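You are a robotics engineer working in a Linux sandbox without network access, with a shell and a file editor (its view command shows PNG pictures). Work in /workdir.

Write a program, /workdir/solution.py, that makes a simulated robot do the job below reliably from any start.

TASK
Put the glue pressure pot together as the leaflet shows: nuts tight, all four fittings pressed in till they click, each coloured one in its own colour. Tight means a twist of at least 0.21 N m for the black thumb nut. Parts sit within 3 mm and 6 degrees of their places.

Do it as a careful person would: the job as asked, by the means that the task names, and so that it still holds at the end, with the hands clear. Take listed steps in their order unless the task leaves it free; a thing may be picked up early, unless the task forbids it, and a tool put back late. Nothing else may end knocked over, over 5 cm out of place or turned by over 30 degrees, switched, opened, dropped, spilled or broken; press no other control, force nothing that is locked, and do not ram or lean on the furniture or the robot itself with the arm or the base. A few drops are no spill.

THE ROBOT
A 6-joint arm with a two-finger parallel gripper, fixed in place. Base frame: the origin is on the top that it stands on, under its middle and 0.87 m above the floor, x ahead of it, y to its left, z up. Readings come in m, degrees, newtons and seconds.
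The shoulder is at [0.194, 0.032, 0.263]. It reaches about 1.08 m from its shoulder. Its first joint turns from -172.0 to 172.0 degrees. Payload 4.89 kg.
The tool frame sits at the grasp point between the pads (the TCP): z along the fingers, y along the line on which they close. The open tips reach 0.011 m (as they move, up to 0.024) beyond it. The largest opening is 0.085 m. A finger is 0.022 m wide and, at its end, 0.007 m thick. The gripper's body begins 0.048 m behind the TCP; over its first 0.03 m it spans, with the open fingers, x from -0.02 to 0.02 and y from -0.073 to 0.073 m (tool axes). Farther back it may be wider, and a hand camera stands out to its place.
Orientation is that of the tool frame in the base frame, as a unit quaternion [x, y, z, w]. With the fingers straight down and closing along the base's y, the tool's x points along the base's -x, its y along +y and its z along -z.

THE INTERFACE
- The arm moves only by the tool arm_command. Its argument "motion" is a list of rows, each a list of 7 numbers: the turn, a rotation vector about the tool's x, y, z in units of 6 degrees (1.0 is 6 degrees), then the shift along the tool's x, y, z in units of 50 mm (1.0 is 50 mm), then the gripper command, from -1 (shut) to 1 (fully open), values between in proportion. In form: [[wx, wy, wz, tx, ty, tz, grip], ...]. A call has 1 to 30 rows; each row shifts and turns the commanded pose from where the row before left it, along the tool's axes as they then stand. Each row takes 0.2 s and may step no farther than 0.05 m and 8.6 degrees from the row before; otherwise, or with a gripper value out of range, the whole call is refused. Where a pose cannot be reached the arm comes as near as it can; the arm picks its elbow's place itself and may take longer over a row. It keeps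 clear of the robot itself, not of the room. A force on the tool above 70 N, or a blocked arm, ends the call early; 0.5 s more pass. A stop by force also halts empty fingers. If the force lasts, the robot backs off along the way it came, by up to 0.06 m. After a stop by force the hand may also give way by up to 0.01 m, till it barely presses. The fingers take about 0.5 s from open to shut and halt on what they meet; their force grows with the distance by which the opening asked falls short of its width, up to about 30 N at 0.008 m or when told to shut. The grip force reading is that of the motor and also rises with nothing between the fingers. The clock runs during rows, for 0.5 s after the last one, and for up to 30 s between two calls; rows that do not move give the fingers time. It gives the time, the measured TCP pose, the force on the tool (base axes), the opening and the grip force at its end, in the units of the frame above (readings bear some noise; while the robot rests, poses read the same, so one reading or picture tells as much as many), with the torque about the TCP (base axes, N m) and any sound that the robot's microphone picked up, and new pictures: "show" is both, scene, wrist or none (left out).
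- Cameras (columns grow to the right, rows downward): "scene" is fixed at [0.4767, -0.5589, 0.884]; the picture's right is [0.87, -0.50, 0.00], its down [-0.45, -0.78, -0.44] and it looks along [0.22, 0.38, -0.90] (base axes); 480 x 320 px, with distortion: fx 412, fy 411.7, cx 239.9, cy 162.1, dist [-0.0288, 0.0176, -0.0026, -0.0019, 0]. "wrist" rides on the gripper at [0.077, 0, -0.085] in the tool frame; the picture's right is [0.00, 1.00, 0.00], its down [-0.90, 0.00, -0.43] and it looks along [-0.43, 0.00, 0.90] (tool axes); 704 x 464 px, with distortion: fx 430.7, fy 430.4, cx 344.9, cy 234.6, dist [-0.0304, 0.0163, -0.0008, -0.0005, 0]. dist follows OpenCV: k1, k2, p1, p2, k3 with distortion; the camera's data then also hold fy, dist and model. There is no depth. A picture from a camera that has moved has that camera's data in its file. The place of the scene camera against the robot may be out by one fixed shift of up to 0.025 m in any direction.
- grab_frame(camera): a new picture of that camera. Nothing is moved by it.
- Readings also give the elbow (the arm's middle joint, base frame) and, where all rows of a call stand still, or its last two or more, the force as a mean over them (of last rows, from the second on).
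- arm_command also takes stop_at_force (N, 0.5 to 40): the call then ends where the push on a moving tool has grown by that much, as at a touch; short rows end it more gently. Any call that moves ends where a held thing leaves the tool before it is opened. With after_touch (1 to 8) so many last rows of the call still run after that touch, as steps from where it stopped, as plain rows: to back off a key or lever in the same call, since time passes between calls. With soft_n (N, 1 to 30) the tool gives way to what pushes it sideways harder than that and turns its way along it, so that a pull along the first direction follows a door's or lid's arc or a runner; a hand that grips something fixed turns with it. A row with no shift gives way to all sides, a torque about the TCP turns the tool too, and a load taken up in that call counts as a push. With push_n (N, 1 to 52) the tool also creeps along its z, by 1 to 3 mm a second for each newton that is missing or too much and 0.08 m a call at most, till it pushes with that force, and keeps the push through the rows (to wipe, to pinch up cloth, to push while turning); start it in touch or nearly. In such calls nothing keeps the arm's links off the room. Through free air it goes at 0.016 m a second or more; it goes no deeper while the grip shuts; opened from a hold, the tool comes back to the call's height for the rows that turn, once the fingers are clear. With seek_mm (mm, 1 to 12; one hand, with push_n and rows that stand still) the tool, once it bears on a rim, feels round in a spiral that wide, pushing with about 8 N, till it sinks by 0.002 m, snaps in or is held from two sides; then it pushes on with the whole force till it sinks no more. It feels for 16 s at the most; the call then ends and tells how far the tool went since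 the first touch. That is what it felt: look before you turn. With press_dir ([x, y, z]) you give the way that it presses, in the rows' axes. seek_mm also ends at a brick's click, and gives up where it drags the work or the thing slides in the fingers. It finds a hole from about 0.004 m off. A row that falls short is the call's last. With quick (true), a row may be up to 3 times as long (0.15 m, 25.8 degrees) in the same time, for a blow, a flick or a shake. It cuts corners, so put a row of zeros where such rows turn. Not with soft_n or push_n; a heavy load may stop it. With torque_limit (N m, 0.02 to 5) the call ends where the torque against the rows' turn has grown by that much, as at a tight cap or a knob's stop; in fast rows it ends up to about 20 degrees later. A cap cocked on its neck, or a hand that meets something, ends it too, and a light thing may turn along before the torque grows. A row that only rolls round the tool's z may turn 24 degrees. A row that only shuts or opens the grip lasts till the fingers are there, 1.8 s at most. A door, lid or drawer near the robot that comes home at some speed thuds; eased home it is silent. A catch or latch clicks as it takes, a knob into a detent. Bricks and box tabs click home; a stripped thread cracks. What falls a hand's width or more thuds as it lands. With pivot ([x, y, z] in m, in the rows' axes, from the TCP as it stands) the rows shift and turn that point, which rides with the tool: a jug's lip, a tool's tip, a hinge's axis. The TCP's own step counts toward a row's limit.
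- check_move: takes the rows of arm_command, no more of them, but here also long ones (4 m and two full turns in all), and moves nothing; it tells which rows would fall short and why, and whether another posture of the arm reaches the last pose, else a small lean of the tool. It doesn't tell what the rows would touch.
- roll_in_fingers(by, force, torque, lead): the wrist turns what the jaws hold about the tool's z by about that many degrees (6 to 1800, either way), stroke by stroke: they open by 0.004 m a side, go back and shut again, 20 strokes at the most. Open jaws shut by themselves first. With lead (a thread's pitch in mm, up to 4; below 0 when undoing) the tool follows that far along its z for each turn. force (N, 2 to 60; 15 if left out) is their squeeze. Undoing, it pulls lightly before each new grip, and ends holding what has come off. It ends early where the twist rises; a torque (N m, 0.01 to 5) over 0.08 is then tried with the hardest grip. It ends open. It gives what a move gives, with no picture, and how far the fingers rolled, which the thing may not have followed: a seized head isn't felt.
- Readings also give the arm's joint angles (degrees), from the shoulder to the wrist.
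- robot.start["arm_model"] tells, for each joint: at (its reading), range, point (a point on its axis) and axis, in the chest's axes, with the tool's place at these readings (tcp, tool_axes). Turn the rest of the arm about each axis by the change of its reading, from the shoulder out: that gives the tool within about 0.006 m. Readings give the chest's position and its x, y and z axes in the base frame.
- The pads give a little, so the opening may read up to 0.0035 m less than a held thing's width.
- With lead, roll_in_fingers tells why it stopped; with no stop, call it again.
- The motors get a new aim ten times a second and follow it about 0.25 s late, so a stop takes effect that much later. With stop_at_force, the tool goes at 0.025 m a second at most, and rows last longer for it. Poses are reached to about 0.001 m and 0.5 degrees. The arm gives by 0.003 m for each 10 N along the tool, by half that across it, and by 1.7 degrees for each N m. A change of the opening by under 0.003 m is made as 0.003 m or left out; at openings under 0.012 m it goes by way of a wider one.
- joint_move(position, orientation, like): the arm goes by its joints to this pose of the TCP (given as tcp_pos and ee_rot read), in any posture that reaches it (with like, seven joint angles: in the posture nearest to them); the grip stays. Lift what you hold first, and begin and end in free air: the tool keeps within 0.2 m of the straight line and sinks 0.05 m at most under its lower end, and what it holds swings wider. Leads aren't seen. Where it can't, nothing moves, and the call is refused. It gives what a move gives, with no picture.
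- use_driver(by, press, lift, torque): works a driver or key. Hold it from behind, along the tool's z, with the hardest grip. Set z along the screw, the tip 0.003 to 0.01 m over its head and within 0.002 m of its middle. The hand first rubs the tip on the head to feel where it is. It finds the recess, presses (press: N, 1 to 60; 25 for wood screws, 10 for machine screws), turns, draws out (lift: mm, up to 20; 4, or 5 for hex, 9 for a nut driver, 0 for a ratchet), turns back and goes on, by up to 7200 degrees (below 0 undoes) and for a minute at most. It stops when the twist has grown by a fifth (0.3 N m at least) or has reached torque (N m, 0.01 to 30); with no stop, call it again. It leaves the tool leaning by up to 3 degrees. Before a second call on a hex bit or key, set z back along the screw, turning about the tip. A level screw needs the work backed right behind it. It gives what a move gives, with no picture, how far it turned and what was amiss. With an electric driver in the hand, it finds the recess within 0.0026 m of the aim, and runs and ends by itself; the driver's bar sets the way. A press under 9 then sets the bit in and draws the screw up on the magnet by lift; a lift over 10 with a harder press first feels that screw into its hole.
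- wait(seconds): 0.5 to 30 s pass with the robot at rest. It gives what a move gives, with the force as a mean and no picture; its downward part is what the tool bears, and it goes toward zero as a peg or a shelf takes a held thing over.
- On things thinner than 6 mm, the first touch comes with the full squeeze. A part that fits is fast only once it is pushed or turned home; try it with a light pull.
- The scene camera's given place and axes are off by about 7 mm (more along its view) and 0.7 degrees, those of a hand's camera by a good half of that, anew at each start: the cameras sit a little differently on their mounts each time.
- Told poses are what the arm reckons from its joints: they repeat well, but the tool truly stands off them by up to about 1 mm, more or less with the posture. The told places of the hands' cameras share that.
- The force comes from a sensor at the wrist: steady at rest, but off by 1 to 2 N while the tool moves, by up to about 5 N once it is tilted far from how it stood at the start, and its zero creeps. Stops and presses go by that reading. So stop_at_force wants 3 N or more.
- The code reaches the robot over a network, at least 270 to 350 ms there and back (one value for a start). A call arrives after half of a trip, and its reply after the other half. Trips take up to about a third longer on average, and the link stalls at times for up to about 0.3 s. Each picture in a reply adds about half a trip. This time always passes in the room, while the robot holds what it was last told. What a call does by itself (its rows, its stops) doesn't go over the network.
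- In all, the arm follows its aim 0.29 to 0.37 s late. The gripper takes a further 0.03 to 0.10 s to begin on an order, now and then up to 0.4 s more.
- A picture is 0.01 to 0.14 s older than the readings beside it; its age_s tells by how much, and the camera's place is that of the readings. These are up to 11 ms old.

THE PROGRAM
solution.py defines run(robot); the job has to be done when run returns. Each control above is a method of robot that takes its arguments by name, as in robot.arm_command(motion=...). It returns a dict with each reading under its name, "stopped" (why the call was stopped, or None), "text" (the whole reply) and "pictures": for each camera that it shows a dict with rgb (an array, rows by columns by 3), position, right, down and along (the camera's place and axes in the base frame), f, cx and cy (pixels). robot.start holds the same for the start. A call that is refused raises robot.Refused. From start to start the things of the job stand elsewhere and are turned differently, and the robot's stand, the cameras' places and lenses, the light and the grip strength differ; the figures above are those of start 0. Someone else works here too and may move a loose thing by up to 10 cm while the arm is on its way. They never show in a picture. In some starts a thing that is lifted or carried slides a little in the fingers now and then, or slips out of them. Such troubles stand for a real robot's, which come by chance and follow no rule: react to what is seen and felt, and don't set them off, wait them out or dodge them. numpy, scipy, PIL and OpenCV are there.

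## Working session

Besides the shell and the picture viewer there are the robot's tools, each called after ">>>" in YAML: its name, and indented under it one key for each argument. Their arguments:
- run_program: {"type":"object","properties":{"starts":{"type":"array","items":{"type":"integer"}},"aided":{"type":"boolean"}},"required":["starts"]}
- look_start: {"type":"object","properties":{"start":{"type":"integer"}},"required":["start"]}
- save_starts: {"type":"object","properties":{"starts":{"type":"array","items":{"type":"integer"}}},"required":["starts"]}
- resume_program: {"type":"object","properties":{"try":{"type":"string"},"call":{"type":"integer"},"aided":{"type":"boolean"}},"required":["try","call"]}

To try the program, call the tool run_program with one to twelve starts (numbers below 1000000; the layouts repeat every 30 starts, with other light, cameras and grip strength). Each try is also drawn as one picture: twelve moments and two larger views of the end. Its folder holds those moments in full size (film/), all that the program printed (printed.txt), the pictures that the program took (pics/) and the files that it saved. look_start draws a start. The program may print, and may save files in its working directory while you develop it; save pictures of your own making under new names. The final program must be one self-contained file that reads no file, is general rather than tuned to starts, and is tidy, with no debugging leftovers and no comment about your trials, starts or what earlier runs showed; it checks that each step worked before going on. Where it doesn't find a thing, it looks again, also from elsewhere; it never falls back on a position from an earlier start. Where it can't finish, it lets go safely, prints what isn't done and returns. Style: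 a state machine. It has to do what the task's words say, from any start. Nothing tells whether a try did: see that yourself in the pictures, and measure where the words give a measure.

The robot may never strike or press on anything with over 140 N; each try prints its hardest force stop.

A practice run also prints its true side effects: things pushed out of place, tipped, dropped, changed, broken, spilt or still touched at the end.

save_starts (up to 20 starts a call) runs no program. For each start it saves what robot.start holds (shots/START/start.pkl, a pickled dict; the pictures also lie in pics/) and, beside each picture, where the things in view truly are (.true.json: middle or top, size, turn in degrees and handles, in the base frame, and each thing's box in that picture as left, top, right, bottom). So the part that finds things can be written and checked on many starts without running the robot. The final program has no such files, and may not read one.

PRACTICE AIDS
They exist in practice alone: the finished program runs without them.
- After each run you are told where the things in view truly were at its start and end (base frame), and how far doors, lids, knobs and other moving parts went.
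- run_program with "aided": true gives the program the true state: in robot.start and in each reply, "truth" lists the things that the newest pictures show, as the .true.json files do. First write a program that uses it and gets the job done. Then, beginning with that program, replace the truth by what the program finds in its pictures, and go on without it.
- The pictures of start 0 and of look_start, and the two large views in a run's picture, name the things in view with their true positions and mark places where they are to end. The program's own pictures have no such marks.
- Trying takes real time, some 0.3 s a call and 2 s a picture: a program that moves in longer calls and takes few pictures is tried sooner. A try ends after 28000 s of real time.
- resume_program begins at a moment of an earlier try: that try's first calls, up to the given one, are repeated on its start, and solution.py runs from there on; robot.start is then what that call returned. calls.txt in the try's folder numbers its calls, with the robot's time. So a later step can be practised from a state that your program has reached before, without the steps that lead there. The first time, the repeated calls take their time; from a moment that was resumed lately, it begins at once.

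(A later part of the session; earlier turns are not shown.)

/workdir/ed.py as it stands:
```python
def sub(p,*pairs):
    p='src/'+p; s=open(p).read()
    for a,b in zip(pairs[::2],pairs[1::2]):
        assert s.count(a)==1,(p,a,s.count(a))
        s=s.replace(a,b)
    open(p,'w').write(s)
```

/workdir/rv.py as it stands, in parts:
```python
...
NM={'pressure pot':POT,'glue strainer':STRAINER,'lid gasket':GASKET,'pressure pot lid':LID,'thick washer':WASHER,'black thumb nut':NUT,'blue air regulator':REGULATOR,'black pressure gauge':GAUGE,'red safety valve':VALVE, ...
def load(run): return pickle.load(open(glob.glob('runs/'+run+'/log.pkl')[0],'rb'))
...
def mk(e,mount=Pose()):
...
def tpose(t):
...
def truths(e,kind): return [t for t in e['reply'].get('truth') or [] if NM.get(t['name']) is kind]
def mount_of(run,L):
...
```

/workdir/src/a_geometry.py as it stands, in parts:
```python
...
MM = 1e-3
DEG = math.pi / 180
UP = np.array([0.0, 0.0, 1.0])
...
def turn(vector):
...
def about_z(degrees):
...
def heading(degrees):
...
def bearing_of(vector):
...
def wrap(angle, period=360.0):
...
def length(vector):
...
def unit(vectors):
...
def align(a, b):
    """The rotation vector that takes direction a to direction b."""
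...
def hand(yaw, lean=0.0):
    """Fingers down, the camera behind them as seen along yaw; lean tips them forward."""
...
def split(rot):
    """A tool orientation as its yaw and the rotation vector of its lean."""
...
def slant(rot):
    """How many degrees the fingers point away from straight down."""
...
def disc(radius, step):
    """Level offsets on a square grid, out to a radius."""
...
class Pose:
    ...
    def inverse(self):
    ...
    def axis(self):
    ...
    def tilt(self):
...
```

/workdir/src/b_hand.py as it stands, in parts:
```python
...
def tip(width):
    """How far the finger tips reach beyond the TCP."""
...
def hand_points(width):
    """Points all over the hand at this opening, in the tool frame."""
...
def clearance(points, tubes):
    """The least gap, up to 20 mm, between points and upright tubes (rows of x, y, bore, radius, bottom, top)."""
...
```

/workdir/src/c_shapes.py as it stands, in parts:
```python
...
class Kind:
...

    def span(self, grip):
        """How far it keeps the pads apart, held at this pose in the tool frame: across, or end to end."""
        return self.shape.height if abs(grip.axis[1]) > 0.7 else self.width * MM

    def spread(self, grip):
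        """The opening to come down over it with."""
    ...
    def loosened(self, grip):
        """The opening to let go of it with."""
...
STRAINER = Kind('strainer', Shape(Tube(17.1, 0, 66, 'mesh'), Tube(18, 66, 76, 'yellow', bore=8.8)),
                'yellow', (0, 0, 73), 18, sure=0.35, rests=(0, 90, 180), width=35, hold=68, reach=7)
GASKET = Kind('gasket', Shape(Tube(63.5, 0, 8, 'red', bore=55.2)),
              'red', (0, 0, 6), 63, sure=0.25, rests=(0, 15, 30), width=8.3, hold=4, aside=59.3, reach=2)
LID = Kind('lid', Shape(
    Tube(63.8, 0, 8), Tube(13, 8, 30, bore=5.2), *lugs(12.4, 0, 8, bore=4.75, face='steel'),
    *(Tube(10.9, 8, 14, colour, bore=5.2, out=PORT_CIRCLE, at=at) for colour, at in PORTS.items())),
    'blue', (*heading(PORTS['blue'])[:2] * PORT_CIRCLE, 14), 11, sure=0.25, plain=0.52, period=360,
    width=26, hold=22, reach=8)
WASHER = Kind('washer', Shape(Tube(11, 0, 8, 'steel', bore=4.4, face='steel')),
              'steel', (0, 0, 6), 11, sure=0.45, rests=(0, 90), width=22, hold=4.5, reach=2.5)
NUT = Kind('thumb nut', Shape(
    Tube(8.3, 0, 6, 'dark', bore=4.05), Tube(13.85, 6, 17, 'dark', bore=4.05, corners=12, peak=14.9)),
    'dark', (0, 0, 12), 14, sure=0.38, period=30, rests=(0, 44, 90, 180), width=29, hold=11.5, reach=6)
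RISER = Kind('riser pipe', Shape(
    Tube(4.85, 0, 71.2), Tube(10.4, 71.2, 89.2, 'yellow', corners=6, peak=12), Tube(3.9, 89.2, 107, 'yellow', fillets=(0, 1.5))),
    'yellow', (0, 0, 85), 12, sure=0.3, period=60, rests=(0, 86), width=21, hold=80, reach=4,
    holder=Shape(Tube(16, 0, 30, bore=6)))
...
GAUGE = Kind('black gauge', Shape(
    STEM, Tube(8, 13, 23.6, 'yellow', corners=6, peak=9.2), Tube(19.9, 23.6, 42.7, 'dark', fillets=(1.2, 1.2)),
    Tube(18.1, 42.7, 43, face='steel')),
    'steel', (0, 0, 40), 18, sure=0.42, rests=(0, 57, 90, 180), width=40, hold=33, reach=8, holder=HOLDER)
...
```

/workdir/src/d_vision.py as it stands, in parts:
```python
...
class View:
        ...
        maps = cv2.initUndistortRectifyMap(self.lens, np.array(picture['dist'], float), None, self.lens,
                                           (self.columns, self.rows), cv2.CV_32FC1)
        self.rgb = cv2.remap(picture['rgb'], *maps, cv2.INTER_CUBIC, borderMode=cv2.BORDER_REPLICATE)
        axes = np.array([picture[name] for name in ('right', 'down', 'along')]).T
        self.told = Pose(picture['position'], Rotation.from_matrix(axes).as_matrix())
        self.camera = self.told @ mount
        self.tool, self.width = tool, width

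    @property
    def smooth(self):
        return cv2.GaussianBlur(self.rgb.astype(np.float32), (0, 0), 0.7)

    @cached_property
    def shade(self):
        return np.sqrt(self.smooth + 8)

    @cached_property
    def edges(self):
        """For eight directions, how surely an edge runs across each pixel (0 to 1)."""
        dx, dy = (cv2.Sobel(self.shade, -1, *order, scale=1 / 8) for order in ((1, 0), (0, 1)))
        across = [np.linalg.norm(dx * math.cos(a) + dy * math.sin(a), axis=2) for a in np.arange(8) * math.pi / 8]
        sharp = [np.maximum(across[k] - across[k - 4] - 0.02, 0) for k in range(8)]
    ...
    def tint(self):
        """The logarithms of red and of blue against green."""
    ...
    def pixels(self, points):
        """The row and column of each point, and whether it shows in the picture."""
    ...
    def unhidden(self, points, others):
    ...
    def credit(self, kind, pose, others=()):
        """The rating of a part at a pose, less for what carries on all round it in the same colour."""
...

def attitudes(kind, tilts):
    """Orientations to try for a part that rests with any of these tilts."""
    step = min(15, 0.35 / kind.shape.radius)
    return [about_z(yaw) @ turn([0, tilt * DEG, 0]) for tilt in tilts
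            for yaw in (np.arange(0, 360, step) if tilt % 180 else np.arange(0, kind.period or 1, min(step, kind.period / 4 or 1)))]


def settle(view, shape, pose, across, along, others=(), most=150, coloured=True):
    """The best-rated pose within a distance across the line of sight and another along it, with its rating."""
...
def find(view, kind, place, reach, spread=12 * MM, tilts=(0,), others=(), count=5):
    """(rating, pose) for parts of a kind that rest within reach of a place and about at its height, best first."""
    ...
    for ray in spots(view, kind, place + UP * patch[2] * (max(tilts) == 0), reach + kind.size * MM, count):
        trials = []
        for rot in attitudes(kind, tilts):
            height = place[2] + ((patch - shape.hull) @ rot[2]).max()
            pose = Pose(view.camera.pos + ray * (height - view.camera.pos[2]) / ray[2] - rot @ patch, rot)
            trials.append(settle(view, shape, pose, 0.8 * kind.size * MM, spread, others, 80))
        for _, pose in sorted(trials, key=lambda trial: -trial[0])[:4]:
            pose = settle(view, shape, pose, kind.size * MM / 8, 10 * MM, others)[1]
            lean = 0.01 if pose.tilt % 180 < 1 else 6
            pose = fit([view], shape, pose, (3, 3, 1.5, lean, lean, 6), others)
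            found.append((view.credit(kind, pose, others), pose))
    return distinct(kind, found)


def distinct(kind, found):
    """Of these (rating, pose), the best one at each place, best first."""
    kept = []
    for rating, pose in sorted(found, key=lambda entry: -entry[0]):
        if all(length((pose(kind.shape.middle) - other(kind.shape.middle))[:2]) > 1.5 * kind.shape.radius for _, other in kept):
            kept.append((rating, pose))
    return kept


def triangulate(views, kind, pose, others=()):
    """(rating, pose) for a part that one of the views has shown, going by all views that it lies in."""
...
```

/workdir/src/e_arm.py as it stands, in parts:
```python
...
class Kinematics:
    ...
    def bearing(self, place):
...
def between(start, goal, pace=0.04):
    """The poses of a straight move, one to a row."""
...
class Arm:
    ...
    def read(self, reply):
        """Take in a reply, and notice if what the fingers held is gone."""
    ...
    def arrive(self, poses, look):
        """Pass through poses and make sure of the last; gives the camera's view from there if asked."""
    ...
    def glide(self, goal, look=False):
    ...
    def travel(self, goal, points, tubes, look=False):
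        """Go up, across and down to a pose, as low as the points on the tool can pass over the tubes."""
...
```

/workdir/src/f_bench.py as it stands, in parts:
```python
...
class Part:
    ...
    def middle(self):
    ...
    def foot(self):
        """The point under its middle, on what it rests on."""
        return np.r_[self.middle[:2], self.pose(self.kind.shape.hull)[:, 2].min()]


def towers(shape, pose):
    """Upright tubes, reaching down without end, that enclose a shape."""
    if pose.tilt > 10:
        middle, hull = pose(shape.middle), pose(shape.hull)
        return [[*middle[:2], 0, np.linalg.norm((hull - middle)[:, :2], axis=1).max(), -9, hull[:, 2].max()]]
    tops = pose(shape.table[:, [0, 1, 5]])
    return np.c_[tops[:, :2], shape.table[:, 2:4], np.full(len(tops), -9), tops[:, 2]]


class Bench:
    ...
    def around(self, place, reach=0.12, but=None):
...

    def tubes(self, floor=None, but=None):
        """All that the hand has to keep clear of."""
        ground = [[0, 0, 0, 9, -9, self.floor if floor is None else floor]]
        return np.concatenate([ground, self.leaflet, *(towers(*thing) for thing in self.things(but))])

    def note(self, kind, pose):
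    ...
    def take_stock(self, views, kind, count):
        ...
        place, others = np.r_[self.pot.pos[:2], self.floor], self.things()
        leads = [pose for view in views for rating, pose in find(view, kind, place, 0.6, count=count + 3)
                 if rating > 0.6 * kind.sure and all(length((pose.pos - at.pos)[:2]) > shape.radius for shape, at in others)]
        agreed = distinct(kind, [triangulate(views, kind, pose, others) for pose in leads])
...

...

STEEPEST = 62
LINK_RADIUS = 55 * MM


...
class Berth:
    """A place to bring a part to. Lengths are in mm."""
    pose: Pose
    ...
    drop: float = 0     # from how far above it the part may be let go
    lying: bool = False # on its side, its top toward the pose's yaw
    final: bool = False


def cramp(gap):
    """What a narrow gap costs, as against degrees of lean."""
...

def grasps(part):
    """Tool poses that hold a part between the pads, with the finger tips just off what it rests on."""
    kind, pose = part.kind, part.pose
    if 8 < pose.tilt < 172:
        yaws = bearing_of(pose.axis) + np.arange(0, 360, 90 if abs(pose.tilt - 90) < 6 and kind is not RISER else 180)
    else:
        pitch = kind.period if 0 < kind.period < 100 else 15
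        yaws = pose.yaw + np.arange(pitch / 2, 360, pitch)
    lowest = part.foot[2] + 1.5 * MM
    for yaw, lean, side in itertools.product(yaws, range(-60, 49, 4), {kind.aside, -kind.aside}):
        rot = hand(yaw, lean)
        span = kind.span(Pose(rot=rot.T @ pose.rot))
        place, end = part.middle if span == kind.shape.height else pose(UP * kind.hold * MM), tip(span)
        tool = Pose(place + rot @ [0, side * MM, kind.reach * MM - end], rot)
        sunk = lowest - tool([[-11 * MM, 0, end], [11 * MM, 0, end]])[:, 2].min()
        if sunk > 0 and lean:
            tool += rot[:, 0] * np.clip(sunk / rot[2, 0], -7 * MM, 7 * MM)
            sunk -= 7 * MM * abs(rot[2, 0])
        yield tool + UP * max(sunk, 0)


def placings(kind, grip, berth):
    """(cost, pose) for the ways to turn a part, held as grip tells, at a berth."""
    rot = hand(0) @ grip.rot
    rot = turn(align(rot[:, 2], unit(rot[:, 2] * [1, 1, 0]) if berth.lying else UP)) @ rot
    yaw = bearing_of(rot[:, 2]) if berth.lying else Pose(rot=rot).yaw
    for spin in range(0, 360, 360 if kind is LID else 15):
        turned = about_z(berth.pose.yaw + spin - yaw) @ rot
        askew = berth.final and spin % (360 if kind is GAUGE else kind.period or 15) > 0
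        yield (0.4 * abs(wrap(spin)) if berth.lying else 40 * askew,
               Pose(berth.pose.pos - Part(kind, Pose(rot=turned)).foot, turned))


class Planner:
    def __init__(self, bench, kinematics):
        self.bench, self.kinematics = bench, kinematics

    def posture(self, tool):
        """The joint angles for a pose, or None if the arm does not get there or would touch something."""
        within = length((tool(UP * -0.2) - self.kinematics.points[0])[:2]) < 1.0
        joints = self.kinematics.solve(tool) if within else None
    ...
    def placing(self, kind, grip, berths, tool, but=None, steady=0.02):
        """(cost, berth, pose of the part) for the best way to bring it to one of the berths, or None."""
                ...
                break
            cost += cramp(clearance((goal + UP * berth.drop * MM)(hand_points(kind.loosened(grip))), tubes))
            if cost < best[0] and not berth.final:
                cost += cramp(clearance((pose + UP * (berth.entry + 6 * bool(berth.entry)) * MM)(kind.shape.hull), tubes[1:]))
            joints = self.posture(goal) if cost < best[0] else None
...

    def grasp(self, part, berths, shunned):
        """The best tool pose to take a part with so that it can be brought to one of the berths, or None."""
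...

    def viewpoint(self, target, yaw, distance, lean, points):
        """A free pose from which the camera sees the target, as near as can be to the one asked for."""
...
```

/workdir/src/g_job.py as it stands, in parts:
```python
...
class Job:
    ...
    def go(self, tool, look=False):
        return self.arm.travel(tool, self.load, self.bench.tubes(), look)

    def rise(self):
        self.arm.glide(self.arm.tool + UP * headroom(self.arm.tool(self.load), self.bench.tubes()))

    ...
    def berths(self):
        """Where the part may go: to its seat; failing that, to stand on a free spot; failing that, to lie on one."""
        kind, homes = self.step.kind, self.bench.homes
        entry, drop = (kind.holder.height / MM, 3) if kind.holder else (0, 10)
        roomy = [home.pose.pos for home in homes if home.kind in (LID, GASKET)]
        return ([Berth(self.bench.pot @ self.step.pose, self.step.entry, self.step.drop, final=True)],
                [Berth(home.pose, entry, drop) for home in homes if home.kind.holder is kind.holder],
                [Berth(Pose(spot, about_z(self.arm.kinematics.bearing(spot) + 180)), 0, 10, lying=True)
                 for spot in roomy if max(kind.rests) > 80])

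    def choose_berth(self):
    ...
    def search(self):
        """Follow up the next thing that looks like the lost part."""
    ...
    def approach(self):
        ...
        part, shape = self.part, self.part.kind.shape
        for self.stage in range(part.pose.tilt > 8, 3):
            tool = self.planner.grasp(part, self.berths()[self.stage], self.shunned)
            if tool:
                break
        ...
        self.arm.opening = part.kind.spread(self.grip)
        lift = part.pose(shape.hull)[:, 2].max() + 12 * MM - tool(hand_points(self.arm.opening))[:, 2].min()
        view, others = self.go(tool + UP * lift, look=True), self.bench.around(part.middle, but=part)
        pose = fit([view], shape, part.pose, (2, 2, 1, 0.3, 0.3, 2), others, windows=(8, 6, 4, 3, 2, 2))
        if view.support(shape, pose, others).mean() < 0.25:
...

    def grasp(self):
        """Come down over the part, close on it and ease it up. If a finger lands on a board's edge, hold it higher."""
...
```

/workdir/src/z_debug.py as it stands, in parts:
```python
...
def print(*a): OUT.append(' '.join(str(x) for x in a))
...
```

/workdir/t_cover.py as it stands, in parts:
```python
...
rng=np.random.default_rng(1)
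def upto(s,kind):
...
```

```bash
cd /workdir && export OMP_NUM_THREADS=1 OPENBLAS_NUM_THREADS=1; python - <<'E'
from ed import sub
sub('d_vision.py',
'''        trials = []
        for rot in attitudes(kind, tilts):
            height = place[2] + ((patch - shape.hull) @ rot[2]).max()
            pose = Pose(view.camera.pos + ray * (height - view.camera.pos[2]) / ray[2] - rot @ patch, rot)
            trials.append(settle(view, shape, pose, 0.8 * kind.size * MM, spread, others, 80))
        for _, pose in sorted(trials, key=lambda trial: -trial[0])[:4]:
''','''        def placed(rot):
            height = place[2] + ((patch - shape.hull) @ rot[2]).max()
            pose = Pose(view.camera.pos + ray * (height - view.camera.pos[2]) / ray[2] - rot @ patch, rot)
            return settle(view, shape, pose, 0.8 * kind.size * MM, spread, others, 80)

        trials = [trial for tilt in tilts for trial in ranked(map(placed, attitudes(kind, tilt)))[:1 + 3 // len(tilts)]]
        for _, pose in ranked(trials)[:6]:
''',
'''            found.append((view.credit(kind, pose, others), pose))
    return distinct(kind, found)
''','''            found.append((view.credit(kind, pose, others), pose))
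    return ranked(found)
''',
'''    for rating, pose in sorted(found, key=lambda entry: -entry[0]):
''','''    for rating, pose in ranked(found):
''',
'''def attitudes(kind, tilts):
    """Orientations to try for a part that rests with any of these tilts."""
    step = min(15, 0.35 / kind.shape.radius)
    return [about_z(yaw) @ turn([0, tilt * DEG, 0]) for tilt in tilts
            for yaw in (np.arange(0, 360, step) if tilt % 180 else np.arange(0, kind.period or 1, min(step, kind.period / 4 or 1)))]
''','''def ranked(entries):
    return sorted(entries, key=lambda entry: -entry[0])


def attitudes(kind, tilt):
    """Orientations to try for a part that rests with this tilt."""
    step = min(15, 0.35 / kind.shape.radius)
    yaws = np.arange(0, 360, step) if tilt % 180 else np.arange(0, kind.period or 1, min(step, kind.period / 4 or 1))
    return [about_z(yaw) @ turn([0, tilt * DEG, 0]) for yaw in yaws]
''')
sub('f_bench.py','''        leads = [pose for view in views for rating, pose in find(view, kind, place, 0.6, count=count + 3)
''','''        leads = [pose for view in views for rating, pose in distinct(kind, find(view, kind, place, 0.6, count=count + 3))
''')
sub('c_shapes.py','''    def span(self, grip):''','''    @property
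    def tilts(self):
        """The tilts that it may have if it leans on something."""
        return sorted({*self.rests, *(tilt for tilt in range(0, max(self.rests), 15) if min(abs(np.subtract(self.rests, tilt))) > 8)})

    def span(self, grip):''')
E
cat > t_loc.py <<'E'
# every locate of a stray part in the logs: hypotheses against truth
from rv import *
import os,re
def things(L,i,kind,near):
    T={}
    for e in L[:i+1]:
        for n in {t['name'] for t in e['reply'].get('truth') or []}:
            new=[t for t in e['reply']['truth'] if t['name']==n]
            T[n]=new
    return T
if __name__=='__main__':
  for run in sys.argv[1:]:
    L=load(run); M=mount_of(run,L); lines=open('runs/%s/out.txt'%run).read().split('\n'); seen=0
    for k,l in enumerate(lines):
        if not l.startswith('locate') or not (lines[k-1].startswith(('search','seat'))): continue
        i=int(re.search(r'#(\d+)',l).group(1)); ids=[j for j in range(i-3,i+1) if L[j]['tag']=='locate' and L[j]['reply']['pictures']][-2:]
        if not ids: continue
        kind=[x for x in NM.values() if x.name==L[ids[0]]['name']][0]; views=[mk(L[j],M) for j in ids]
        lead=np.array([float(x) for x in re.search(r'\[(.*?)\]',lines[k-1] if lines[k-1].startswith('search') else l).group(1).split()])
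        T=things(L,i,kind,lead); others=[(NM[n].shape,tpose(t)) for n in T if n in NM for t in T[n] if t['tilt']<5 and (NM[n] is not kind or t['centre'][2]>-0.03 and NM[n] in (NUT,WASHER) and length(t['centre']-lead)>0.03) and length((t['centre']-lead)[:2])<0.2]
        tt=min([t for j in ids for t in truths(L[j],kind)],key=lambda t:length(t['centre']-lead),default=None)
        foot=np.r_[lead[:2],-0.125 if lead[2]<-0.05 else -0.009]; t0=time.process_time()
        cand=[c for v in views for c in find(v,kind,foot,0.03,tilts=kind.tilts,others=others,count=3)[:5]]
        found=ranked(triangulate(views,kind,p,others) for r,p in cand)
        o=[]
        for r,p in found:
            if all(abs(p.tilt-q)>25 for _,q,_ in o): o.append((r,p.tilt,length(p(kind.shape.middle)-tt['centre'])/MM if tt else -1))
        print(run[4:],i,kind.name.split()[-1],'true',tt and tt['tilt'],'|',' '.join('%.2f t%.0f e%.0f;'%x for x in o[:3]),'old',max(re.findall(r'r(0\.\d+)',l),default=0),'%.0fs'%(time.process_time()-t0),flush=True)
E
(python t_loc.py 020_start8 020_start4 020_start3 > tmp/a.txt 2>&1 &  python t_loc.py 020_start1 020_start13 020_start2 > tmp/b.txt 2>&1; wait); cat tmp/a.txt tmp/b.txt
```

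```text
start8 54 lid true 5 | 0.72 t0 e12; old 0.73 3s
start8 79 washer true 0 | 0.76 t0 e1; 0.62 t30 e1; 0.47 t75 e5; old 0.76 2s
start8 129 nut true 180 | 0.30 t89 e161; 0.30 t58 e156; 0.28 t180 e156; old 0.29 12s
start8 131 nut true 180 | 0.61 t180 e1; 0.60 t0 e8; 0.43 t32 e6; old 0.61 6s
start8 142 nut true 180 | 0.66 t0 e7; 0.63 t180 e1; 0.59 t27 e4; old 0.66 4s
start8 168 nut true 0 | 0.70 t0 e1; 0.58 t27 e2; 0.43 t162 e7; old 0.70 5s
start4 30 strainer true 0 | 0.77 t0 e1; 0.43 t30 e18; 0.13 t105 e9; old 0.77 6s
start4 49 gasket true 0 | 0.86 t0 e2; 0.25 t30 e18; old 0.86 8s
start4 60 gasket true 0 | 0.86 t0 e2; 0.25 t30 e19; old 0.86 8s
start4 111 washer true 0 | 0.41 t29 e131; 0.35 t0 e132; 0.19 t59 e133; old 0.36 4s
start4 117 washer true 35 | 0.08 t43 e118; 0.00 t15 e127; 0.00 t90 e127; old 0.00 2s
start4 119 washer true 35 | 0.13 t44 e230; 0.02 t0 e232; 0.00 t90 e236; old 0.00 1s
start4 122 washer true 35 | 0.29 t37 e2; 0.20 t86 e10; old 0.20 2s
start4 124 washer true 35 | 0.09 t44 e172; 0.00 t0 e171; 0.00 t74 e177; old 0.00 1s
start4 127 washer true 0 | 0.39 t16 e132; 0.35 t43 e133; 0.35 t76 e134; old 0.29 2s
start4 136 washer true 0 | 0.00 t0 e122; 0.00 t30 e117; 0.00 t60 e115; old 0.00 0s
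start4 176 regulator true 88 | 0.42 t149 e35; 0.00 t105 e39; 0.00 t78 e37; old 0.15 4s
start4 178 regulator true 88 | 0.41 t135 e38; 0.13 t15 e22; 0.00 t105 e39; old 0.57 5s
start4 219 gauge true 0 | 0.88 t0 e2; 0.56 t34 e15; old 0.88 8s
start4 245 valve true 0 | 0.74 t0 e1; 0.31 t46 e13; old 0.74 3s
start3 54 lid true 0 | 0.84 t0 e12; old 0.84 3s
start3 77 washer true 0 | 0.75 t0 e1; 0.54 t29 e2; 0.38 t58 e5; old 0.75 3s
start3 100 washer true 0 | 0.74 t0 e1; 0.58 t29 e1; 0.40 t72 e3; old 0.74 3s
start3 124 washer true 0 | 0.71 t0 e1; 0.54 t30 e1; 0.44 t62 e3; old 0.71 3s
start3 158 nut true 0 | 0.74 t0 e1; 0.57 t28 e2; 0.42 t165 e4; old 0.74 5s
start3 253 regulator true 0 | 0.68 t0 e1; 0.50 t30 e11; 0.25 t57 e30; old 0.68 4s
start3 278 gauge true 180 |  old 0 0s
start3 280 gauge true 180 | 0.64 t180 e1; 0.30 t152 e2; 0.23 t47 e16; old 0.63 7s
start3 311 valve true 0 | 0.74 t0 e1; 0.40 t26 e8; 0.22 t59 e14; old 0.74 3s
start1 42 gasket true 0 | 0.82 t0 e1; 0.26 t29 e14; old 0.80 8s
start1 65 lid true 0 | 0.85 t0 e12; old 0.85 3s
start1 140 nut true 0 |  old 0 0s
start1 142 nut true 0 | 0.23 t60 e113; 0.23 t152 e117; 0.22 t88 e116; old 0.27 12s
start1 146 nut true 0 | 0.61 t0 e1; 0.44 t28 e2; 0.34 t74 e4; old 0.00 5s
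start1 147 nut true 0 | 0.26 t73 e290; 0.17 t104 e270; 0.16 t131 e297; old 0.13 2s
start1 149 nut true 0 | 0.30 t134 e216; 0.27 t43 e213; 0.26 t0 e216; old 0.25 4s
start1 152 nut true 0 | 0.23 t75 e301; 0.17 t102 e311; 0.14 t134 e312; old 0.16 2s
start1 156 nut true 0 | 0.19 t106 e333; 0.14 t75 e334; old 0.10 5s
start1 159 nut true 0 | 0.00 t44 e371; 0.00 t150 e369; old 0.00 3s
start1 161 nut true 0 | 0.00 t43 e139; 0.00 t75 e137; 0.00 t150 e145; old 0.00 2s
start1 164 nut true 0 |  old 0 0s
start1 166 nut true 0 | 0.00 t30 e174; 0.00 t60 e163; 0.00 t120 e164; old 0.00 1s
start1 168 nut true 0 | 0.49 t44 e78; 0.31 t165 e80; 0.09 t14 e85; old 0.24 11s
start1 170 nut true 0 | 0.01 t14 e310; 0.01 t165 e312; 0.01 t89 e303; old 0.01 4s
start1 171 nut true 0 |  old 0 0s
start1 171 nut true 0 |  old 0 0s
start1 171 nut true 0 |  old 0 0s
start1 232 pipe true 24 | 0.45 t30 e27; 0.33 t0 e13; 0.16 t60 e36; old 0.30 2s
start1 236 pipe true 24 |  old 0 0s
start1 244 pipe true 24 |  old 0 0s
start1 251 pipe true 24 | 0.00 t0 e79; 0.00 t30 e92; 0.00 t60 e103; old 0.00 1s
start1 281 gauge true 25 | 0.85 t24 e1; 0.28 t57 e10; old 0.53 6s
start1 318 valve true 0 | 0.73 t0 e1; 0.30 t45 e10; old 0.74 3s
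start13 38 gasket true 0 | 0.85 t0 e1; 0.29 t30 e9; old 0.85 8s
start13 49 gasket true 0 | 0.85 t0 e1; 0.44 t30 e7; old 0.85 7s
start13 98 washer true 180 | 0.78 t0 e0; 0.65 t30 e3; 0.44 t57 e4; old 0.78 2s
start13 277 pipe true 86 | 0.50 t85 e5; 0.42 t45 e35; 0.33 t0 e38; old 0.50 2s
start13 288 pipe true 86 | 0.36 t45 e37; 0.00 t15 e51; 0.00 t86 e28; old 0.00 2s
start13 290 pipe true 86 | 0.55 t87 e7; 0.46 t60 e20; 0.16 t14 e63; old 0.53 2s
start13 301 pipe true 86 | 0.37 t45 e32; 0.00 t87 e7; old 0.00 1s
start13 303 pipe true 86 | 0.51 t85 e9; 0.43 t59 e20; 0.17 t15 e65; old 0.53 1s
start13 314 pipe true 86 | 0.35 t46 e31; 0.00 t87 e7; old 0.20 1s
start13 316 pipe true 86 | 0.54 t87 e7; 0.42 t59 e20; 0.16 t15 e62; old 0.51 1s
start13 327 pipe true 86 | 0.30 t13 e52; 0.00 t61 e31; 0.00 t87 e6; old 0.19 1s
start13 329 pipe true 86 | 0.51 t85 e11; 0.42 t59 e20; 0.28 t29 e52; old 0.51 1s
start13 340 pipe true 86 | 0.33 t45 e32; 0.00 t87 e7; old 0.00 1s
start13 342 pipe true 86 | 0.52 t86 e9; 0.41 t60 e20; 0.18 t14 e65; old 0.52 2s
start13 353 pipe true 86 | 0.38 t45 e34; 0.30 t14 e51; 0.00 t87 e7; old 0.00 1s
start13 355 pipe true 86 | 0.54 t86 e6; 0.44 t61 e19; 0.17 t15 e66; old 0.52 2s
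start13 366 pipe true 86 | 0.34 t45 e31; 0.00 t15 e51; 0.00 t86 e28; old 0.20 2s
start13 368 pipe true 86 | 0.53 t84 e11; 0.37 t45 e36; 0.16 t15 e62; old 0.55 2s
start13 379 pipe true 86 | 0.38 t45 e31; 0.00 t85 e7; old 0.00 1s
start13 381 pipe true 86 | 0.54 t86 e9; 0.44 t60 e19; 0.16 t14 e61; old 0.51 2s
start13 392 pipe true 86 | 0.33 t31 e45; 0.00 t86 e28; 0.00 t60 e31; old 0.17 2s
start13 394 pipe true 86 | 0.50 t85 e8; 0.44 t59 e21; 0.14 t30 e65; old 0.50 2s
start13 408 regulator true 88 | 0.55 t86 e1; 0.39 t119 e1; 0.00 t61 e33; old 0.57 5s
start13 463 valve true 0 | 0.74 t0 e1; 0.36 t28 e8; 0.21 t59 e24; old 0.74 3s
start2 54 lid true 0 | 0.78 t0 e12; old 0.78 3s
start2 104 washer true 0 | 0.78 t0 e1; 0.58 t30 e3; 0.49 t62 e5; old 0.78 2s
start2 127 nut true 180 | 0.24 t16 e130; 0.19 t76 e150; 0.18 t105 e157; old 0.18 13s
start2 129 nut true 180 | 0.54 t180 e1; 0.46 t0 e6; 0.32 t147 e2; old 0.54 6s
```

```bash
cd /workdir && export OMP_NUM_THREADS=1 OPENBLAS_NUM_THREADS=1; python - <<'E'
from rv import *
import os,json
print([t for t in json.load(open('shots/1/pics/000_scene.true.json'))['things'] if 'board' in t['name']])
# tint of mat and boards in wide views
for run in ['020_start1','020_start2','020_start3','020_start4','020_start8','020_start13','019_start0','019_start6','019_start9','019_start14','019_start16','019_start17','019_start18','018_start5','018_start7','018_start15']:
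    L=load(run); M=mount_of(run,L); T={}
    for e in L[:30]:
        for t in e['reply'].get('truth') or []: T.setdefault(t['name'],t)
    pot=tpose(T['pressure pot']); mat=np.array([pot.pos+heading(a)*r for a in range(0,360,10) for r in (.08,.09,.1)]); 
    b=T['lid board']; brd=np.array(b['centre'])+UP*.004+disc(.08,.01)
    A=[];B=[]
    for e in L[:25]:
        if e['tag'] in('survey','take_stock','calibrate') and 'wrist' in e['reply']['pictures']:
            v=mk(e,M); oth=[(NM[n].shape,tpose(t)) for n,t in T.items() if n in NM]
            for P,O in ((mat,A),(brd,B)):
                r,c,s=v.pixels(P); s&=v.unhidden(P,oth); O+=list(v.tint[r,c][s])
    A=np.array(A);B=np.array(B)
    print(run,'mat',np.percentile(A[:,0],[5,50,95]).round(2),'board',np.percentile(B[:,0],[5,50,95]).round(2))
E
```

```text
[{'name': 'lid board', 'centre': [0.543, -0.03, -0.126], 'size': [0.25, 0.26, 0.008], 'yaw': -43.0, 'tilt': 0, 'foot_top_z': [-0.13, -0.122], 'box': [135, 146, 250, 260]}]
020_start1 mat [-0.33 -0.28 -0.23] board [0.18 0.2  0.23]
020_start2 mat [-0.26 -0.21 -0.17] board [0.24 0.27 0.3 ]
020_start3 mat [-0.28 -0.25 -0.2 ] board [0.2  0.23 0.26]
020_start4 mat [-0.33 -0.28 -0.24] board [0.18 0.2  0.23]
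020_start8 mat [-0.31 -0.26 -0.21] board [0.2  0.22 0.25]
020_start13 mat [-0.31 -0.24 -0.21] board [0.21 0.24 0.27]
019_start0 mat [-0.3  -0.25 -0.22] board [0.21 0.24 0.27]
019_start6 mat [-0.27 -0.23 -0.18] board [0.22 0.25 0.28]
019_start9 mat [-0.25 -0.2  -0.16] board [0.27 0.3  0.33]
019_start14 mat [-0.27 -0.21 -0.17] board [0.25 0.28 0.31]
019_start16 mat [-0.31 -0.26 -0.22] board [0.21 0.23 0.26]
019_start17 mat [-0.3  -0.24 -0.2 ] board [0.14 0.23 0.25]
019_start18 mat [-0.33 -0.27 -0.23] board [0.19 0.21 0.24]
018_start5 mat [-0.37 -0.31 -0.27] board [0.15 0.16 0.2 ]
018_start7 mat [-0.27 -0.21 -0.18] board [0.23 0.26 0.3 ]
018_start15 mat [-0.31 -0.27 -0.24] board [0.17 0.2  0.23]
```

```bash
cd /workdir && export OMP_NUM_THREADS=1 OPENBLAS_NUM_THREADS=1; python - <<'E'
from ed import sub
s=open('src/f_bench.py').read()
a=s.index('def grasps(part):'); b=s.index('class Planner:')
s=s[:a]+'''def grasps(part):
    """(cost, tool pose) for the ways to hold a part between the pads, with the finger tips off what it rests on."""
    kind, pose, lowest = part.kind, part.pose, part.foot[2] + 1.5 * MM
    lying = abs(pose.tilt - 90) < 6
    if 8 < pose.tilt < 172:
        yaws = bearing_of(pose.axis) + np.arange(0, 360, 90 if lying and kind is not RISER else 180)
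    else:
        pitch = kind.period if 0 < kind.period < 100 else 15
        yaws = pose.yaw + np.arange(pitch / 2, 360, pitch)
    for yaw, lean, roll in itertools.product(yaws, range(-60, 49, 4), range(-24, 25, 12) if lying else [0]):
        rot = turn(pose.axis * roll * DEG) @ hand(yaw, lean)
        span = kind.span(Pose(rot=rot.T @ pose.rot))
        endwise, end = span == kind.shape.height, tip(span)
        if endwise and roll:
            continue
        place = part.middle if endwise else pose(UP * kind.hold * MM)
        corners = [[x, y, end] for x in (-11 * MM, 11 * MM) for y in (-span / 2 - 14 * MM, span / 2 + 14 * MM)]
        upward = unit(UP - rot[:, 1] * rot[2, 1])
        for side, (shift, spare) in itertools.product({kind.aside, -kind.aside}, ((0, 0), (5, 0), (-5, 0), (0, 6))):
            tool = Pose(place + rot @ [shift * MM, side * MM, kind.reach * MM - end], rot)
            sunk = lowest + spare * MM - tool(corners)[:, 2].min()
            if sunk > 0 and lean and not shift:
                tool += rot[:, 0] * np.clip(sunk / rot[2, 0], -7 * MM, 7 * MM)
                sunk -= 7 * MM * abs(rot[2, 0])
            tool += upward * max(sunk, 0) / upward[2]
            if not (shift or spare or roll) or tool.inverse(place)[2] < end - 1.5 * MM:
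                yield slant(rot) + 15 * endwise + 2 * (abs(shift) + spare) + abs(roll) / 2, tool


def placings(kind, grip, berth):
    """(cost, pose) for the ways to turn a part, held as grip tells, at a berth."""
    rot = hand(0) @ grip.rot
    yaw = bearing_of(rot[:, 2])
    rot = turn(align(rot[:, 2], about_z(yaw) @ turn([0, berth.tilt * DEG, 0]) @ UP)) @ rot
    yaw = yaw if berth.tilt else Pose(rot=rot).yaw
    for spin in range(0, 360, 360 if kind is LID else 15):
        turned = about_z(berth.pose.yaw + spin - yaw) @ rot
        askew = berth.final and spin % (360 if kind is GAUGE else kind.period or 15) > 0
        yield (4 * (berth.tilt - kind.rests[1]) + 0.4 * abs(wrap(spin)) if berth.tilt else 40 * askew,
               Pose(berth.pose.pos - Part(kind, Pose(rot=turned)).foot, turned))


'''+s[b:]
a=s.index('    def grasp(self, part, berths, shunned):'); b=s.index('    def viewpoint(')
s=s[:a]+'''    def grasp(self, part, berths, shunned, ledges):
        """The best tool pose to take a part with so that it can be brought to one of the berths, or None."""
        kind, bench, best, onward = part.kind, self.bench, (math.inf, None), {}
        outward, ground = self.kinematics.bearing(part.middle), part.foot[2] - 6 * MM
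        towering, overhanging = bench.tubes(ground, part), bench.tubes(ground, part, part.top - ground + HOVER)
        options = [(cost + 0.04 * abs(wrap(split(tool.rot)[0] - outward))
                    + 60 * sum(abs(tool.rot[:, 1] @ line) > 0.9 for line in shunned), tool) for cost, tool in grasps(part)]
        for cost, tool in sorted(options, key=lambda option: option[0]):
            if cost >= best[0]:
                break
            grip = tool.inverse @ part.pose
            points = hand_points(kind.spread(grip))
            cost += cramp(clearance(tool(points), overhanging))
            if cost < best[0]:
                above = hover(tool, points, part)(points)
                cost += cramp(min(clearance(grip.inverse(points), kind.shape.table),
                                  clearance(above + bench.way_out(above), towering)))
            if cost < best[0] and len(ledges):
                cost += min(30, cramp(clearance(tool(points), ledges) + 3 * MM))
            if cost < best[0] and self.posture(tool) is not None:
                alike = tuple(np.r_[grip.rot.ravel(), 100 * grip.pos].round(1) if berths[0].final else grip.axis.round(1))
                if alike not in onward:
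                    onward[alike] = self.placing(kind, grip, berths, tool, part)
                if onward[alike] and cost + onward[alike][0] / 2 < best[0]:
                    best = cost + onward[alike][0] / 2, tool
        return best[1]

'''+s[b:]
open('src/f_bench.py','w').write(s)
sub('f_bench.py',
'''        return np.r_[self.middle[:2], self.pose(self.kind.shape.hull)[:, 2].min()]


def towers(shape, pose):
    """Upright tubes, reaching down without end, that enclose a shape."""
''','''        return np.r_[self.middle[:2], self.pose(self.kind.shape.hull)[:, 2].min()]

    @property
    def top(self):
        return self.pose(self.kind.shape.hull)[:, 2].max()


def towers(shape, pose, skirt):
    """Upright tubes that enclose a shape, and reach down below its pieces by the skirt."""
''',
'''    return np.c_[tops[:, :2], shape.table[:, 2:4], np.full(len(tops), -9), tops[:, 2]]
''','''    return np.c_[tops[:, :2], shape.table[:, 2:4], pose.pos[2] + shape.table[:, 4] - skirt, tops[:, 2]]
''',
'''    def tubes(self, floor=None, but=None):
        """All that the hand has to keep clear of."""
        ground = [[0, 0, 0, 9, -9, self.floor if floor is None else floor]]
        return np.concatenate([ground, self.leaflet, *(towers(*thing) for thing in self.things(but))])
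''','''    def tubes(self, floor=None, but=None, skirt=9.0):
        """All that the hand has to keep clear of, coming from above."""
        ground = [[0, 0, 0, 9, -9, self.floor if floor is None else floor]]
        return np.concatenate([ground, self.leaflet, *(towers(*thing, skirt) for thing in self.things(but))])

    def way_out(self, points):
        """The level shift that takes points out from under the lugs of the pot."""
        local = points - self.pot.pos if self.pot else np.zeros((0, 3))
        radial = np.hypot(local[:, 0], local[:, 1])
        under = local[(local[:, 2] < 95 * MM) & (radial > 52 * MM) & (radial < 92 * MM)] * [1, 1, 0]
        if not len(under):
            return np.zeros(3)
        way = unit(under.mean(0))
        return way * (95 * MM - (under @ way).min())

    def ledges(self, views, part):
        """Tubes on the wood round a part that lies lower than the boards, for that may be the edge of one."""
        cells = np.r_[part.middle[:2], self.floor] + disc(0.056, 4 * MM)
        seen, wooden = np.zeros(len(cells), bool), np.full(len(cells), part.foot[2] < self.floor - 4 * MM)
        for view in views:
            v, u, shows = view.pixels(cells)
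            shows &= view.unhidden(cells, self.around(part.middle))
            seen, wooden = seen | shows, wooden & ((view.tint[v, u, 0] > 0) | ~shows)
        return np.reshape([[x, y, 0, 2.5 * MM, -9, z] for x, y, z in cells[seen & wooden]], (-1, 6))
''',
'''STEEPEST = 62
''','''STEEPEST = 62
HOVER = 12 * MM
''',
'''    lying: bool = False # on its side, its top toward the pose's yaw
''','''    tilt: float = 0     # by how many degrees its top leans toward the pose's yaw
''',
'''def grasps(part):
''','''def hover(tool, points, part):
    """The pose from which the hand comes straight down over a part."""
    return tool + UP * (part.top + HOVER - tool(points)[:, 2].min())


def grasps(part):
''',
'''            cost += cramp(clearance((goal + UP * berth.drop * MM)(hand_points(kind.loosened(grip))), tubes))
            if cost < best[0] and not berth.final:
''','''            points = goal(hand_points(kind.loosened(grip)))
            cost += cramp(clearance(points + UP * berth.drop * MM, tubes))
            if cost < best[0] and not berth.final:
                cost += 2 * max(0, tubes[0, 5] - points[:, 2].min()) / MM
''')
sub('g_job.py',
'''        return self.arm.travel(tool, self.load, self.bench.tubes(), look)

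    def rise(self):
''','''        """Travel to a pose; where that lies under the lugs of the pot, come in from the side."""
        self.duck_out()
        aside = self.bench.way_out(tool(self.load))
        view = self.arm.travel(tool + aside, self.load, self.bench.tubes(), look and not aside.any())
        return self.arm.glide(tool, look) if aside.any() else view

    def duck_out(self):
        aside = self.bench.way_out(self.arm.tool(self.load))
        if aside.any():
            low = self.arm.tool(self.load)[:, 2].min()
            raised = self.arm.tool + UP * max(0, self.bench.floor + HOVER - low)
            self.arm.arrive(between(self.arm.tool, raised, 0.01) + between(raised, raised + aside, 0.01), False)

    def rise(self):
        self.duck_out()
''',
'''        """Where the part may go: to its seat; failing that, to stand on a free spot; failing that, to lie on one."""''',
'''        """Where the part may go: to its seat; failing that, to stand on a free spot; failing that, to lie on a roomy one."""''',
'''        roomy = [home.pose.pos for home in homes if home.kind in (LID, GASKET)]
''','''        roomy = [home.pose.pos for home in homes if home.kind in (LID, GASKET) or home.kind is kind is STRAINER]
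''',
'''                [Berth(Pose(spot, about_z(self.arm.kinematics.bearing(spot) + 180)), 0, 10, lying=True)
                 for spot in roomy if max(kind.rests) > 80])
''','''                [Berth(Pose(spot, about_z(self.arm.kinematics.bearing(spot) + 180)), 0, 10, tilt)
                 for spot in roomy if max(kind.rests) > 80 for tilt in range(kind.rests[1], 181, 8)])
''',
'''        for self.stage in range(part.pose.tilt > 8, 3):
            tool = self.planner.grasp(part, self.berths()[self.stage], self.shunned)
''','''        for self.stage, berths in list(enumerate(self.berths()))[part.pose.tilt > 8:]:
            tool = berths and self.planner.grasp(part, berths, self.shunned, self.ledges)
''',
'''        lift = part.pose(shape.hull)[:, 2].max() + 12 * MM - tool(hand_points(self.arm.opening))[:, 2].min()
        view, others = self.go(tool + UP * lift, look=True), self.bench.around(part.middle, but=part)
''','''        view = self.go(hover(tool, hand_points(self.arm.opening), part), look=True)
        others = self.bench.around(part.middle, but=part)
''')
E
cat > t_gap.py <<'E'
from t_cover import *
def boards(s):
    T=json.load(open('shots/%d/pics/000_scene.true.json'%s))['things']; out=[]
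    for t in T:
        if t['name']=='lid board': out.append((Pose(t['centre'],about_z(t['yaw'])),np.array(t['size'])/2))
    g=[t for t in T if t['name']=='lid gasket'][0]; P=Pose(g['centre'],about_z(g['yaw']))
    out.append((Pose(P([-0.045,-0.045,0]),P.rot),np.array([.125,.135,0])))
    return out
def onboard(B,pts): return np.any([(abs(P.inverse(pts)[:,:2])<h[:2]).all(1) for P,h in B],0)
def plan2(j,part,B):
    b=j.bench; t0=time.time()
    cells=np.r_[part.middle[:2],b.floor]+disc(.056,.004); L=np.reshape([[x,y,0,.0025,-9,z] for x,y,z in cells[onboard(B,cells)]],(-1,6))
    for stage,berths in list(enumerate(j.berths()))[part.pose.tilt>8:]:
        tool=berths and j.planner.grasp(part,berths,[],L)
        if tool: break
    else: return 'X',time.time()-t0
    grip=tool.inverse@part.pose; pl=j.planner.placing(part.kind,grip,berths,tool,part); pts=hand_points(part.kind.spread(grip))
    hit=len(L) and clearance(tool(pts),L)<-0.001
    return '%d%s%s%s%s'%(stage,'e'*int(abs(grip.axis[1])>.7),'r'*int(abs(tool.rot[2,1])>.1),'!'*int(hit),'' if stage<2 else 't%d'%pl[1].tilt if pl else '?'),time.time()-t0
if __name__=='__main__':
  for kind in [globals()[n] for n in sys.argv[2:]]:
    for tilt in kind.rests:
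        if tilt==0 and kind.holder: continue
        o=[]; n=0
        while n<int(sys.argv[1]):
            s=int(rng.integers(30))
            try: j,home=upto(s,kind); b=j.bench; B=boards(s)
            except (ValueError,IndexError): continue
            xy=b.pot.pos+heading(bearing_of(home.middle-b.pot.pos)+rng.normal()*25)*rng.uniform(.075,.135); d=length((xy-b.pot.pos)[:2])
            p=Part(kind,Pose(rot=about_z(rng.uniform(0,360))@turn([0,tilt*DEG,0])))
            p.pose=p.pose+(np.r_[xy[:2],-0.130]-p.foot); H=p.pose(kind.shape.hull)
            low=np.array([[*b.pot.pos[:2],0,0.0545,-9,9],[*b.pot.pos[:2],0,0.07,-9,-.124]]+[[*q.pos[:2],0,sh.radius,-9,9] for sh,q in b.things() if length((q.pos-b.pot.pos)[:2])>0.1])
            if clearance(H,low)<0.0 or onboard(B,H[H[:,2]<-.122]).any(): continue
            n+=1; b.loose.append(p); o.append((d,*plan2(j,p,B)))
        print(kind.name,tilt,' '.join('%.0f:%s'%(d/MM,r) for d,r,t in sorted(o)),'max t %.0f'%max(t for d,r,t in o),flush=True)
E
python - <<'E'
import json
for s in range(12):
    T=json.load(open('/workdir/shots/%d/pics/000_scene.true.json'%s))['things']
    print([(t['name'],t['centre'],t['size'],t['yaw']) for t in T if t['name'] in('fittings board','lid gasket')])
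E
```

```text
[('lid gasket', [0.982, -0.411, -0.118], [0.127, 0.127, 0.008], -45.0)]
[('lid gasket', [0.981, -0.412, -0.118], [0.127, 0.127, 0.008], -45.0)]
[('lid gasket', [0.982, -0.411, -0.118], [0.127, 0.127, 0.008], -45.0)]
[('lid gasket', [0.982, -0.411, -0.118], [0.127, 0.127, 0.008], -45.0)]
[('lid gasket', [0.986, -0.402, -0.118], [0.127, 0.127, 0.008], -40.0)]
[('lid gasket', [0.981, -0.412, -0.118], [0.127, 0.127, 0.008], -45.0)]
[('lid gasket', [0.981, -0.412, -0.118], [0.127, 0.127, 0.008], -45.0)]
[('lid gasket', [0.981, -0.412, -0.118], [0.127, 0.127, 0.008], -45.0)]
[('lid gasket', [0.99, -0.393, -0.118], [0.127, 0.127, 0.008], -42.0)]
[('lid gasket', [0.981, -0.412, -0.118], [0.127, 0.127, 0.008], -45.0)]
[('lid gasket', [0.982, -0.411, -0.118], [0.127, 0.127, 0.008], -45.0)]
[('lid gasket', [0.987, -0.401, -0.118], [0.127, 0.127, 0.008], -43.0)]
```

```bash
cd /workdir && export OMP_NUM_THREADS=1 OPENBLAS_NUM_THREADS=1; python - <<'E'
from rv import *
L=load('020_start3'); print([t for e in L for t in e['reply'].get('truth') or [] if t['name']=='fittings board'][0])
E
```

```text
{'name': 'fittings board', 'centre': [0.918, -0.411, -0.111], 'size': [0.25, 0.26, 0.038], 'yaw': -45.0, 'tilt': 0, 'foot_top_z': [-0.13, -0.092]}
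```

```bash
cd /workdir && export OMP_NUM_THREADS=1 OPENBLAS_NUM_THREADS=1; sed -i 's/np.array(\[.125,.135,0\])/np.array([.125,.13,0])/' t_gap.py; (timeout 550 python t_gap.py 12 NUT WASHER RISER > tmp/a.txt 2>&1 & timeout 550 python t_gap.py 12 REGULATOR GAUGE VALVE STRAINER > tmp/b.txt 2>&1; wait); cat tmp/a.txt tmp/b.txt
```

```text
thumb nut 0 82:1 83:1 84:1 91:1 95:1 100:1 103:0 106:0 107:0 112:0 126:0 134:0 max t 3
thumb nut 44 80:2t44 84:X 85:1 86:X 88:2t44 88:X 100:1 103:1 114:2t44 115:1 115:2t44 133:1 max t 1
thumb nut 90 83:1 91:1 94:1 97:2et44 101:2t60 113:1 115:1 116:1r! 119:1r 124:1r 133:2rt44 135:1 max t 5
thumb nut 180 93:2t76 97:2t76 98:2t76 98:2t76 99:2t76 105:2t76 106:2t76 111:2t76 126:2t76 131:2t76 133:2t76 133:2t76 max t 4
washer 0 85:0 88:0 90:0 93:0 97:0 102:0 102:0 106:0 111:0 121:0 122:0 126:0 max t 1
washer 90 79:2et90 83:2et90 87:2et90 88:1 91:1 94:2et90 95:2et90 97:1r 98:2et90 119:2t90 126:2t90 132:2t90 max t 2
riser pipe 86 86:1 92:X 101:1 112:2t86 114:2t86 116:1r 120:1 125:1r 130:1r 132:2rt86 133:1! 133:1 max t 2
blue regulator 88 88:1 91:1 95:1 100:1 103:2et88 103:2t88 106:1r 107:2t88 112:1r 114:1 126:1 133:2rt88 max t 3
blue regulator 180 83:X 85:X 88:2t88 91:2t88 100:2t88 101:2t88 113:2t88 115:2t88 115:2t88 116:2t88 124:2t88 135:2t88 max t 6
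black gauge 57 93:1 94:2t57 97:1 98:X 98:X 99:2t57 102:2t57 105:2t57 106:2t57 111:X 126:2t57 133:1 max t 1
black gauge 90 83:2et57 85:2et57 87:2et57 88:2et57 90:2et57 93:1 97:1 102:2et57 106:2et57 111:1r 121:1 122:1r! max t 3
black gauge 180 91:2t73 94:2t81 95:2t89 97:2t73 98:2t73 100:2t97 112:2t73 119:2t73 125:2t81 132:2t89 132:2t89 133:2t81 max t 11
red valve 91 85:2et91 92:2rt91 98:2et91 101:X 101:X 107:2t91 112:2t91 113:1r 116:2et91 116:1r 124:2t91 130:1 max t 3
red valve 180 81:2t91 92:2t91 92:2t91 93:2t91 94:X 98:2t91 100:2t91 108:2!t91 114:2t99 119:2t107 124:2t99 133:2t107 max t 5
strainer 0 92:0 94:0 97:0 97:0 108:0 118:0 118:0 122:0 126:0 129:0 129:0 133:0 max t 0
strainer 90 86:X 92:2et90 96:2et90 100:2et90 105:2et90 109:1 120:1 121:2rt90 122:2et90 127:2rt90 128:1 135:2et90 max t 4
strainer 180 90:X 97:X 97:X 104:2t90 110:2t90 111:2t98 111:2t98 119:2t114 123:2t114 123:2t98 125:2t90 131:2t90 max t 6
```

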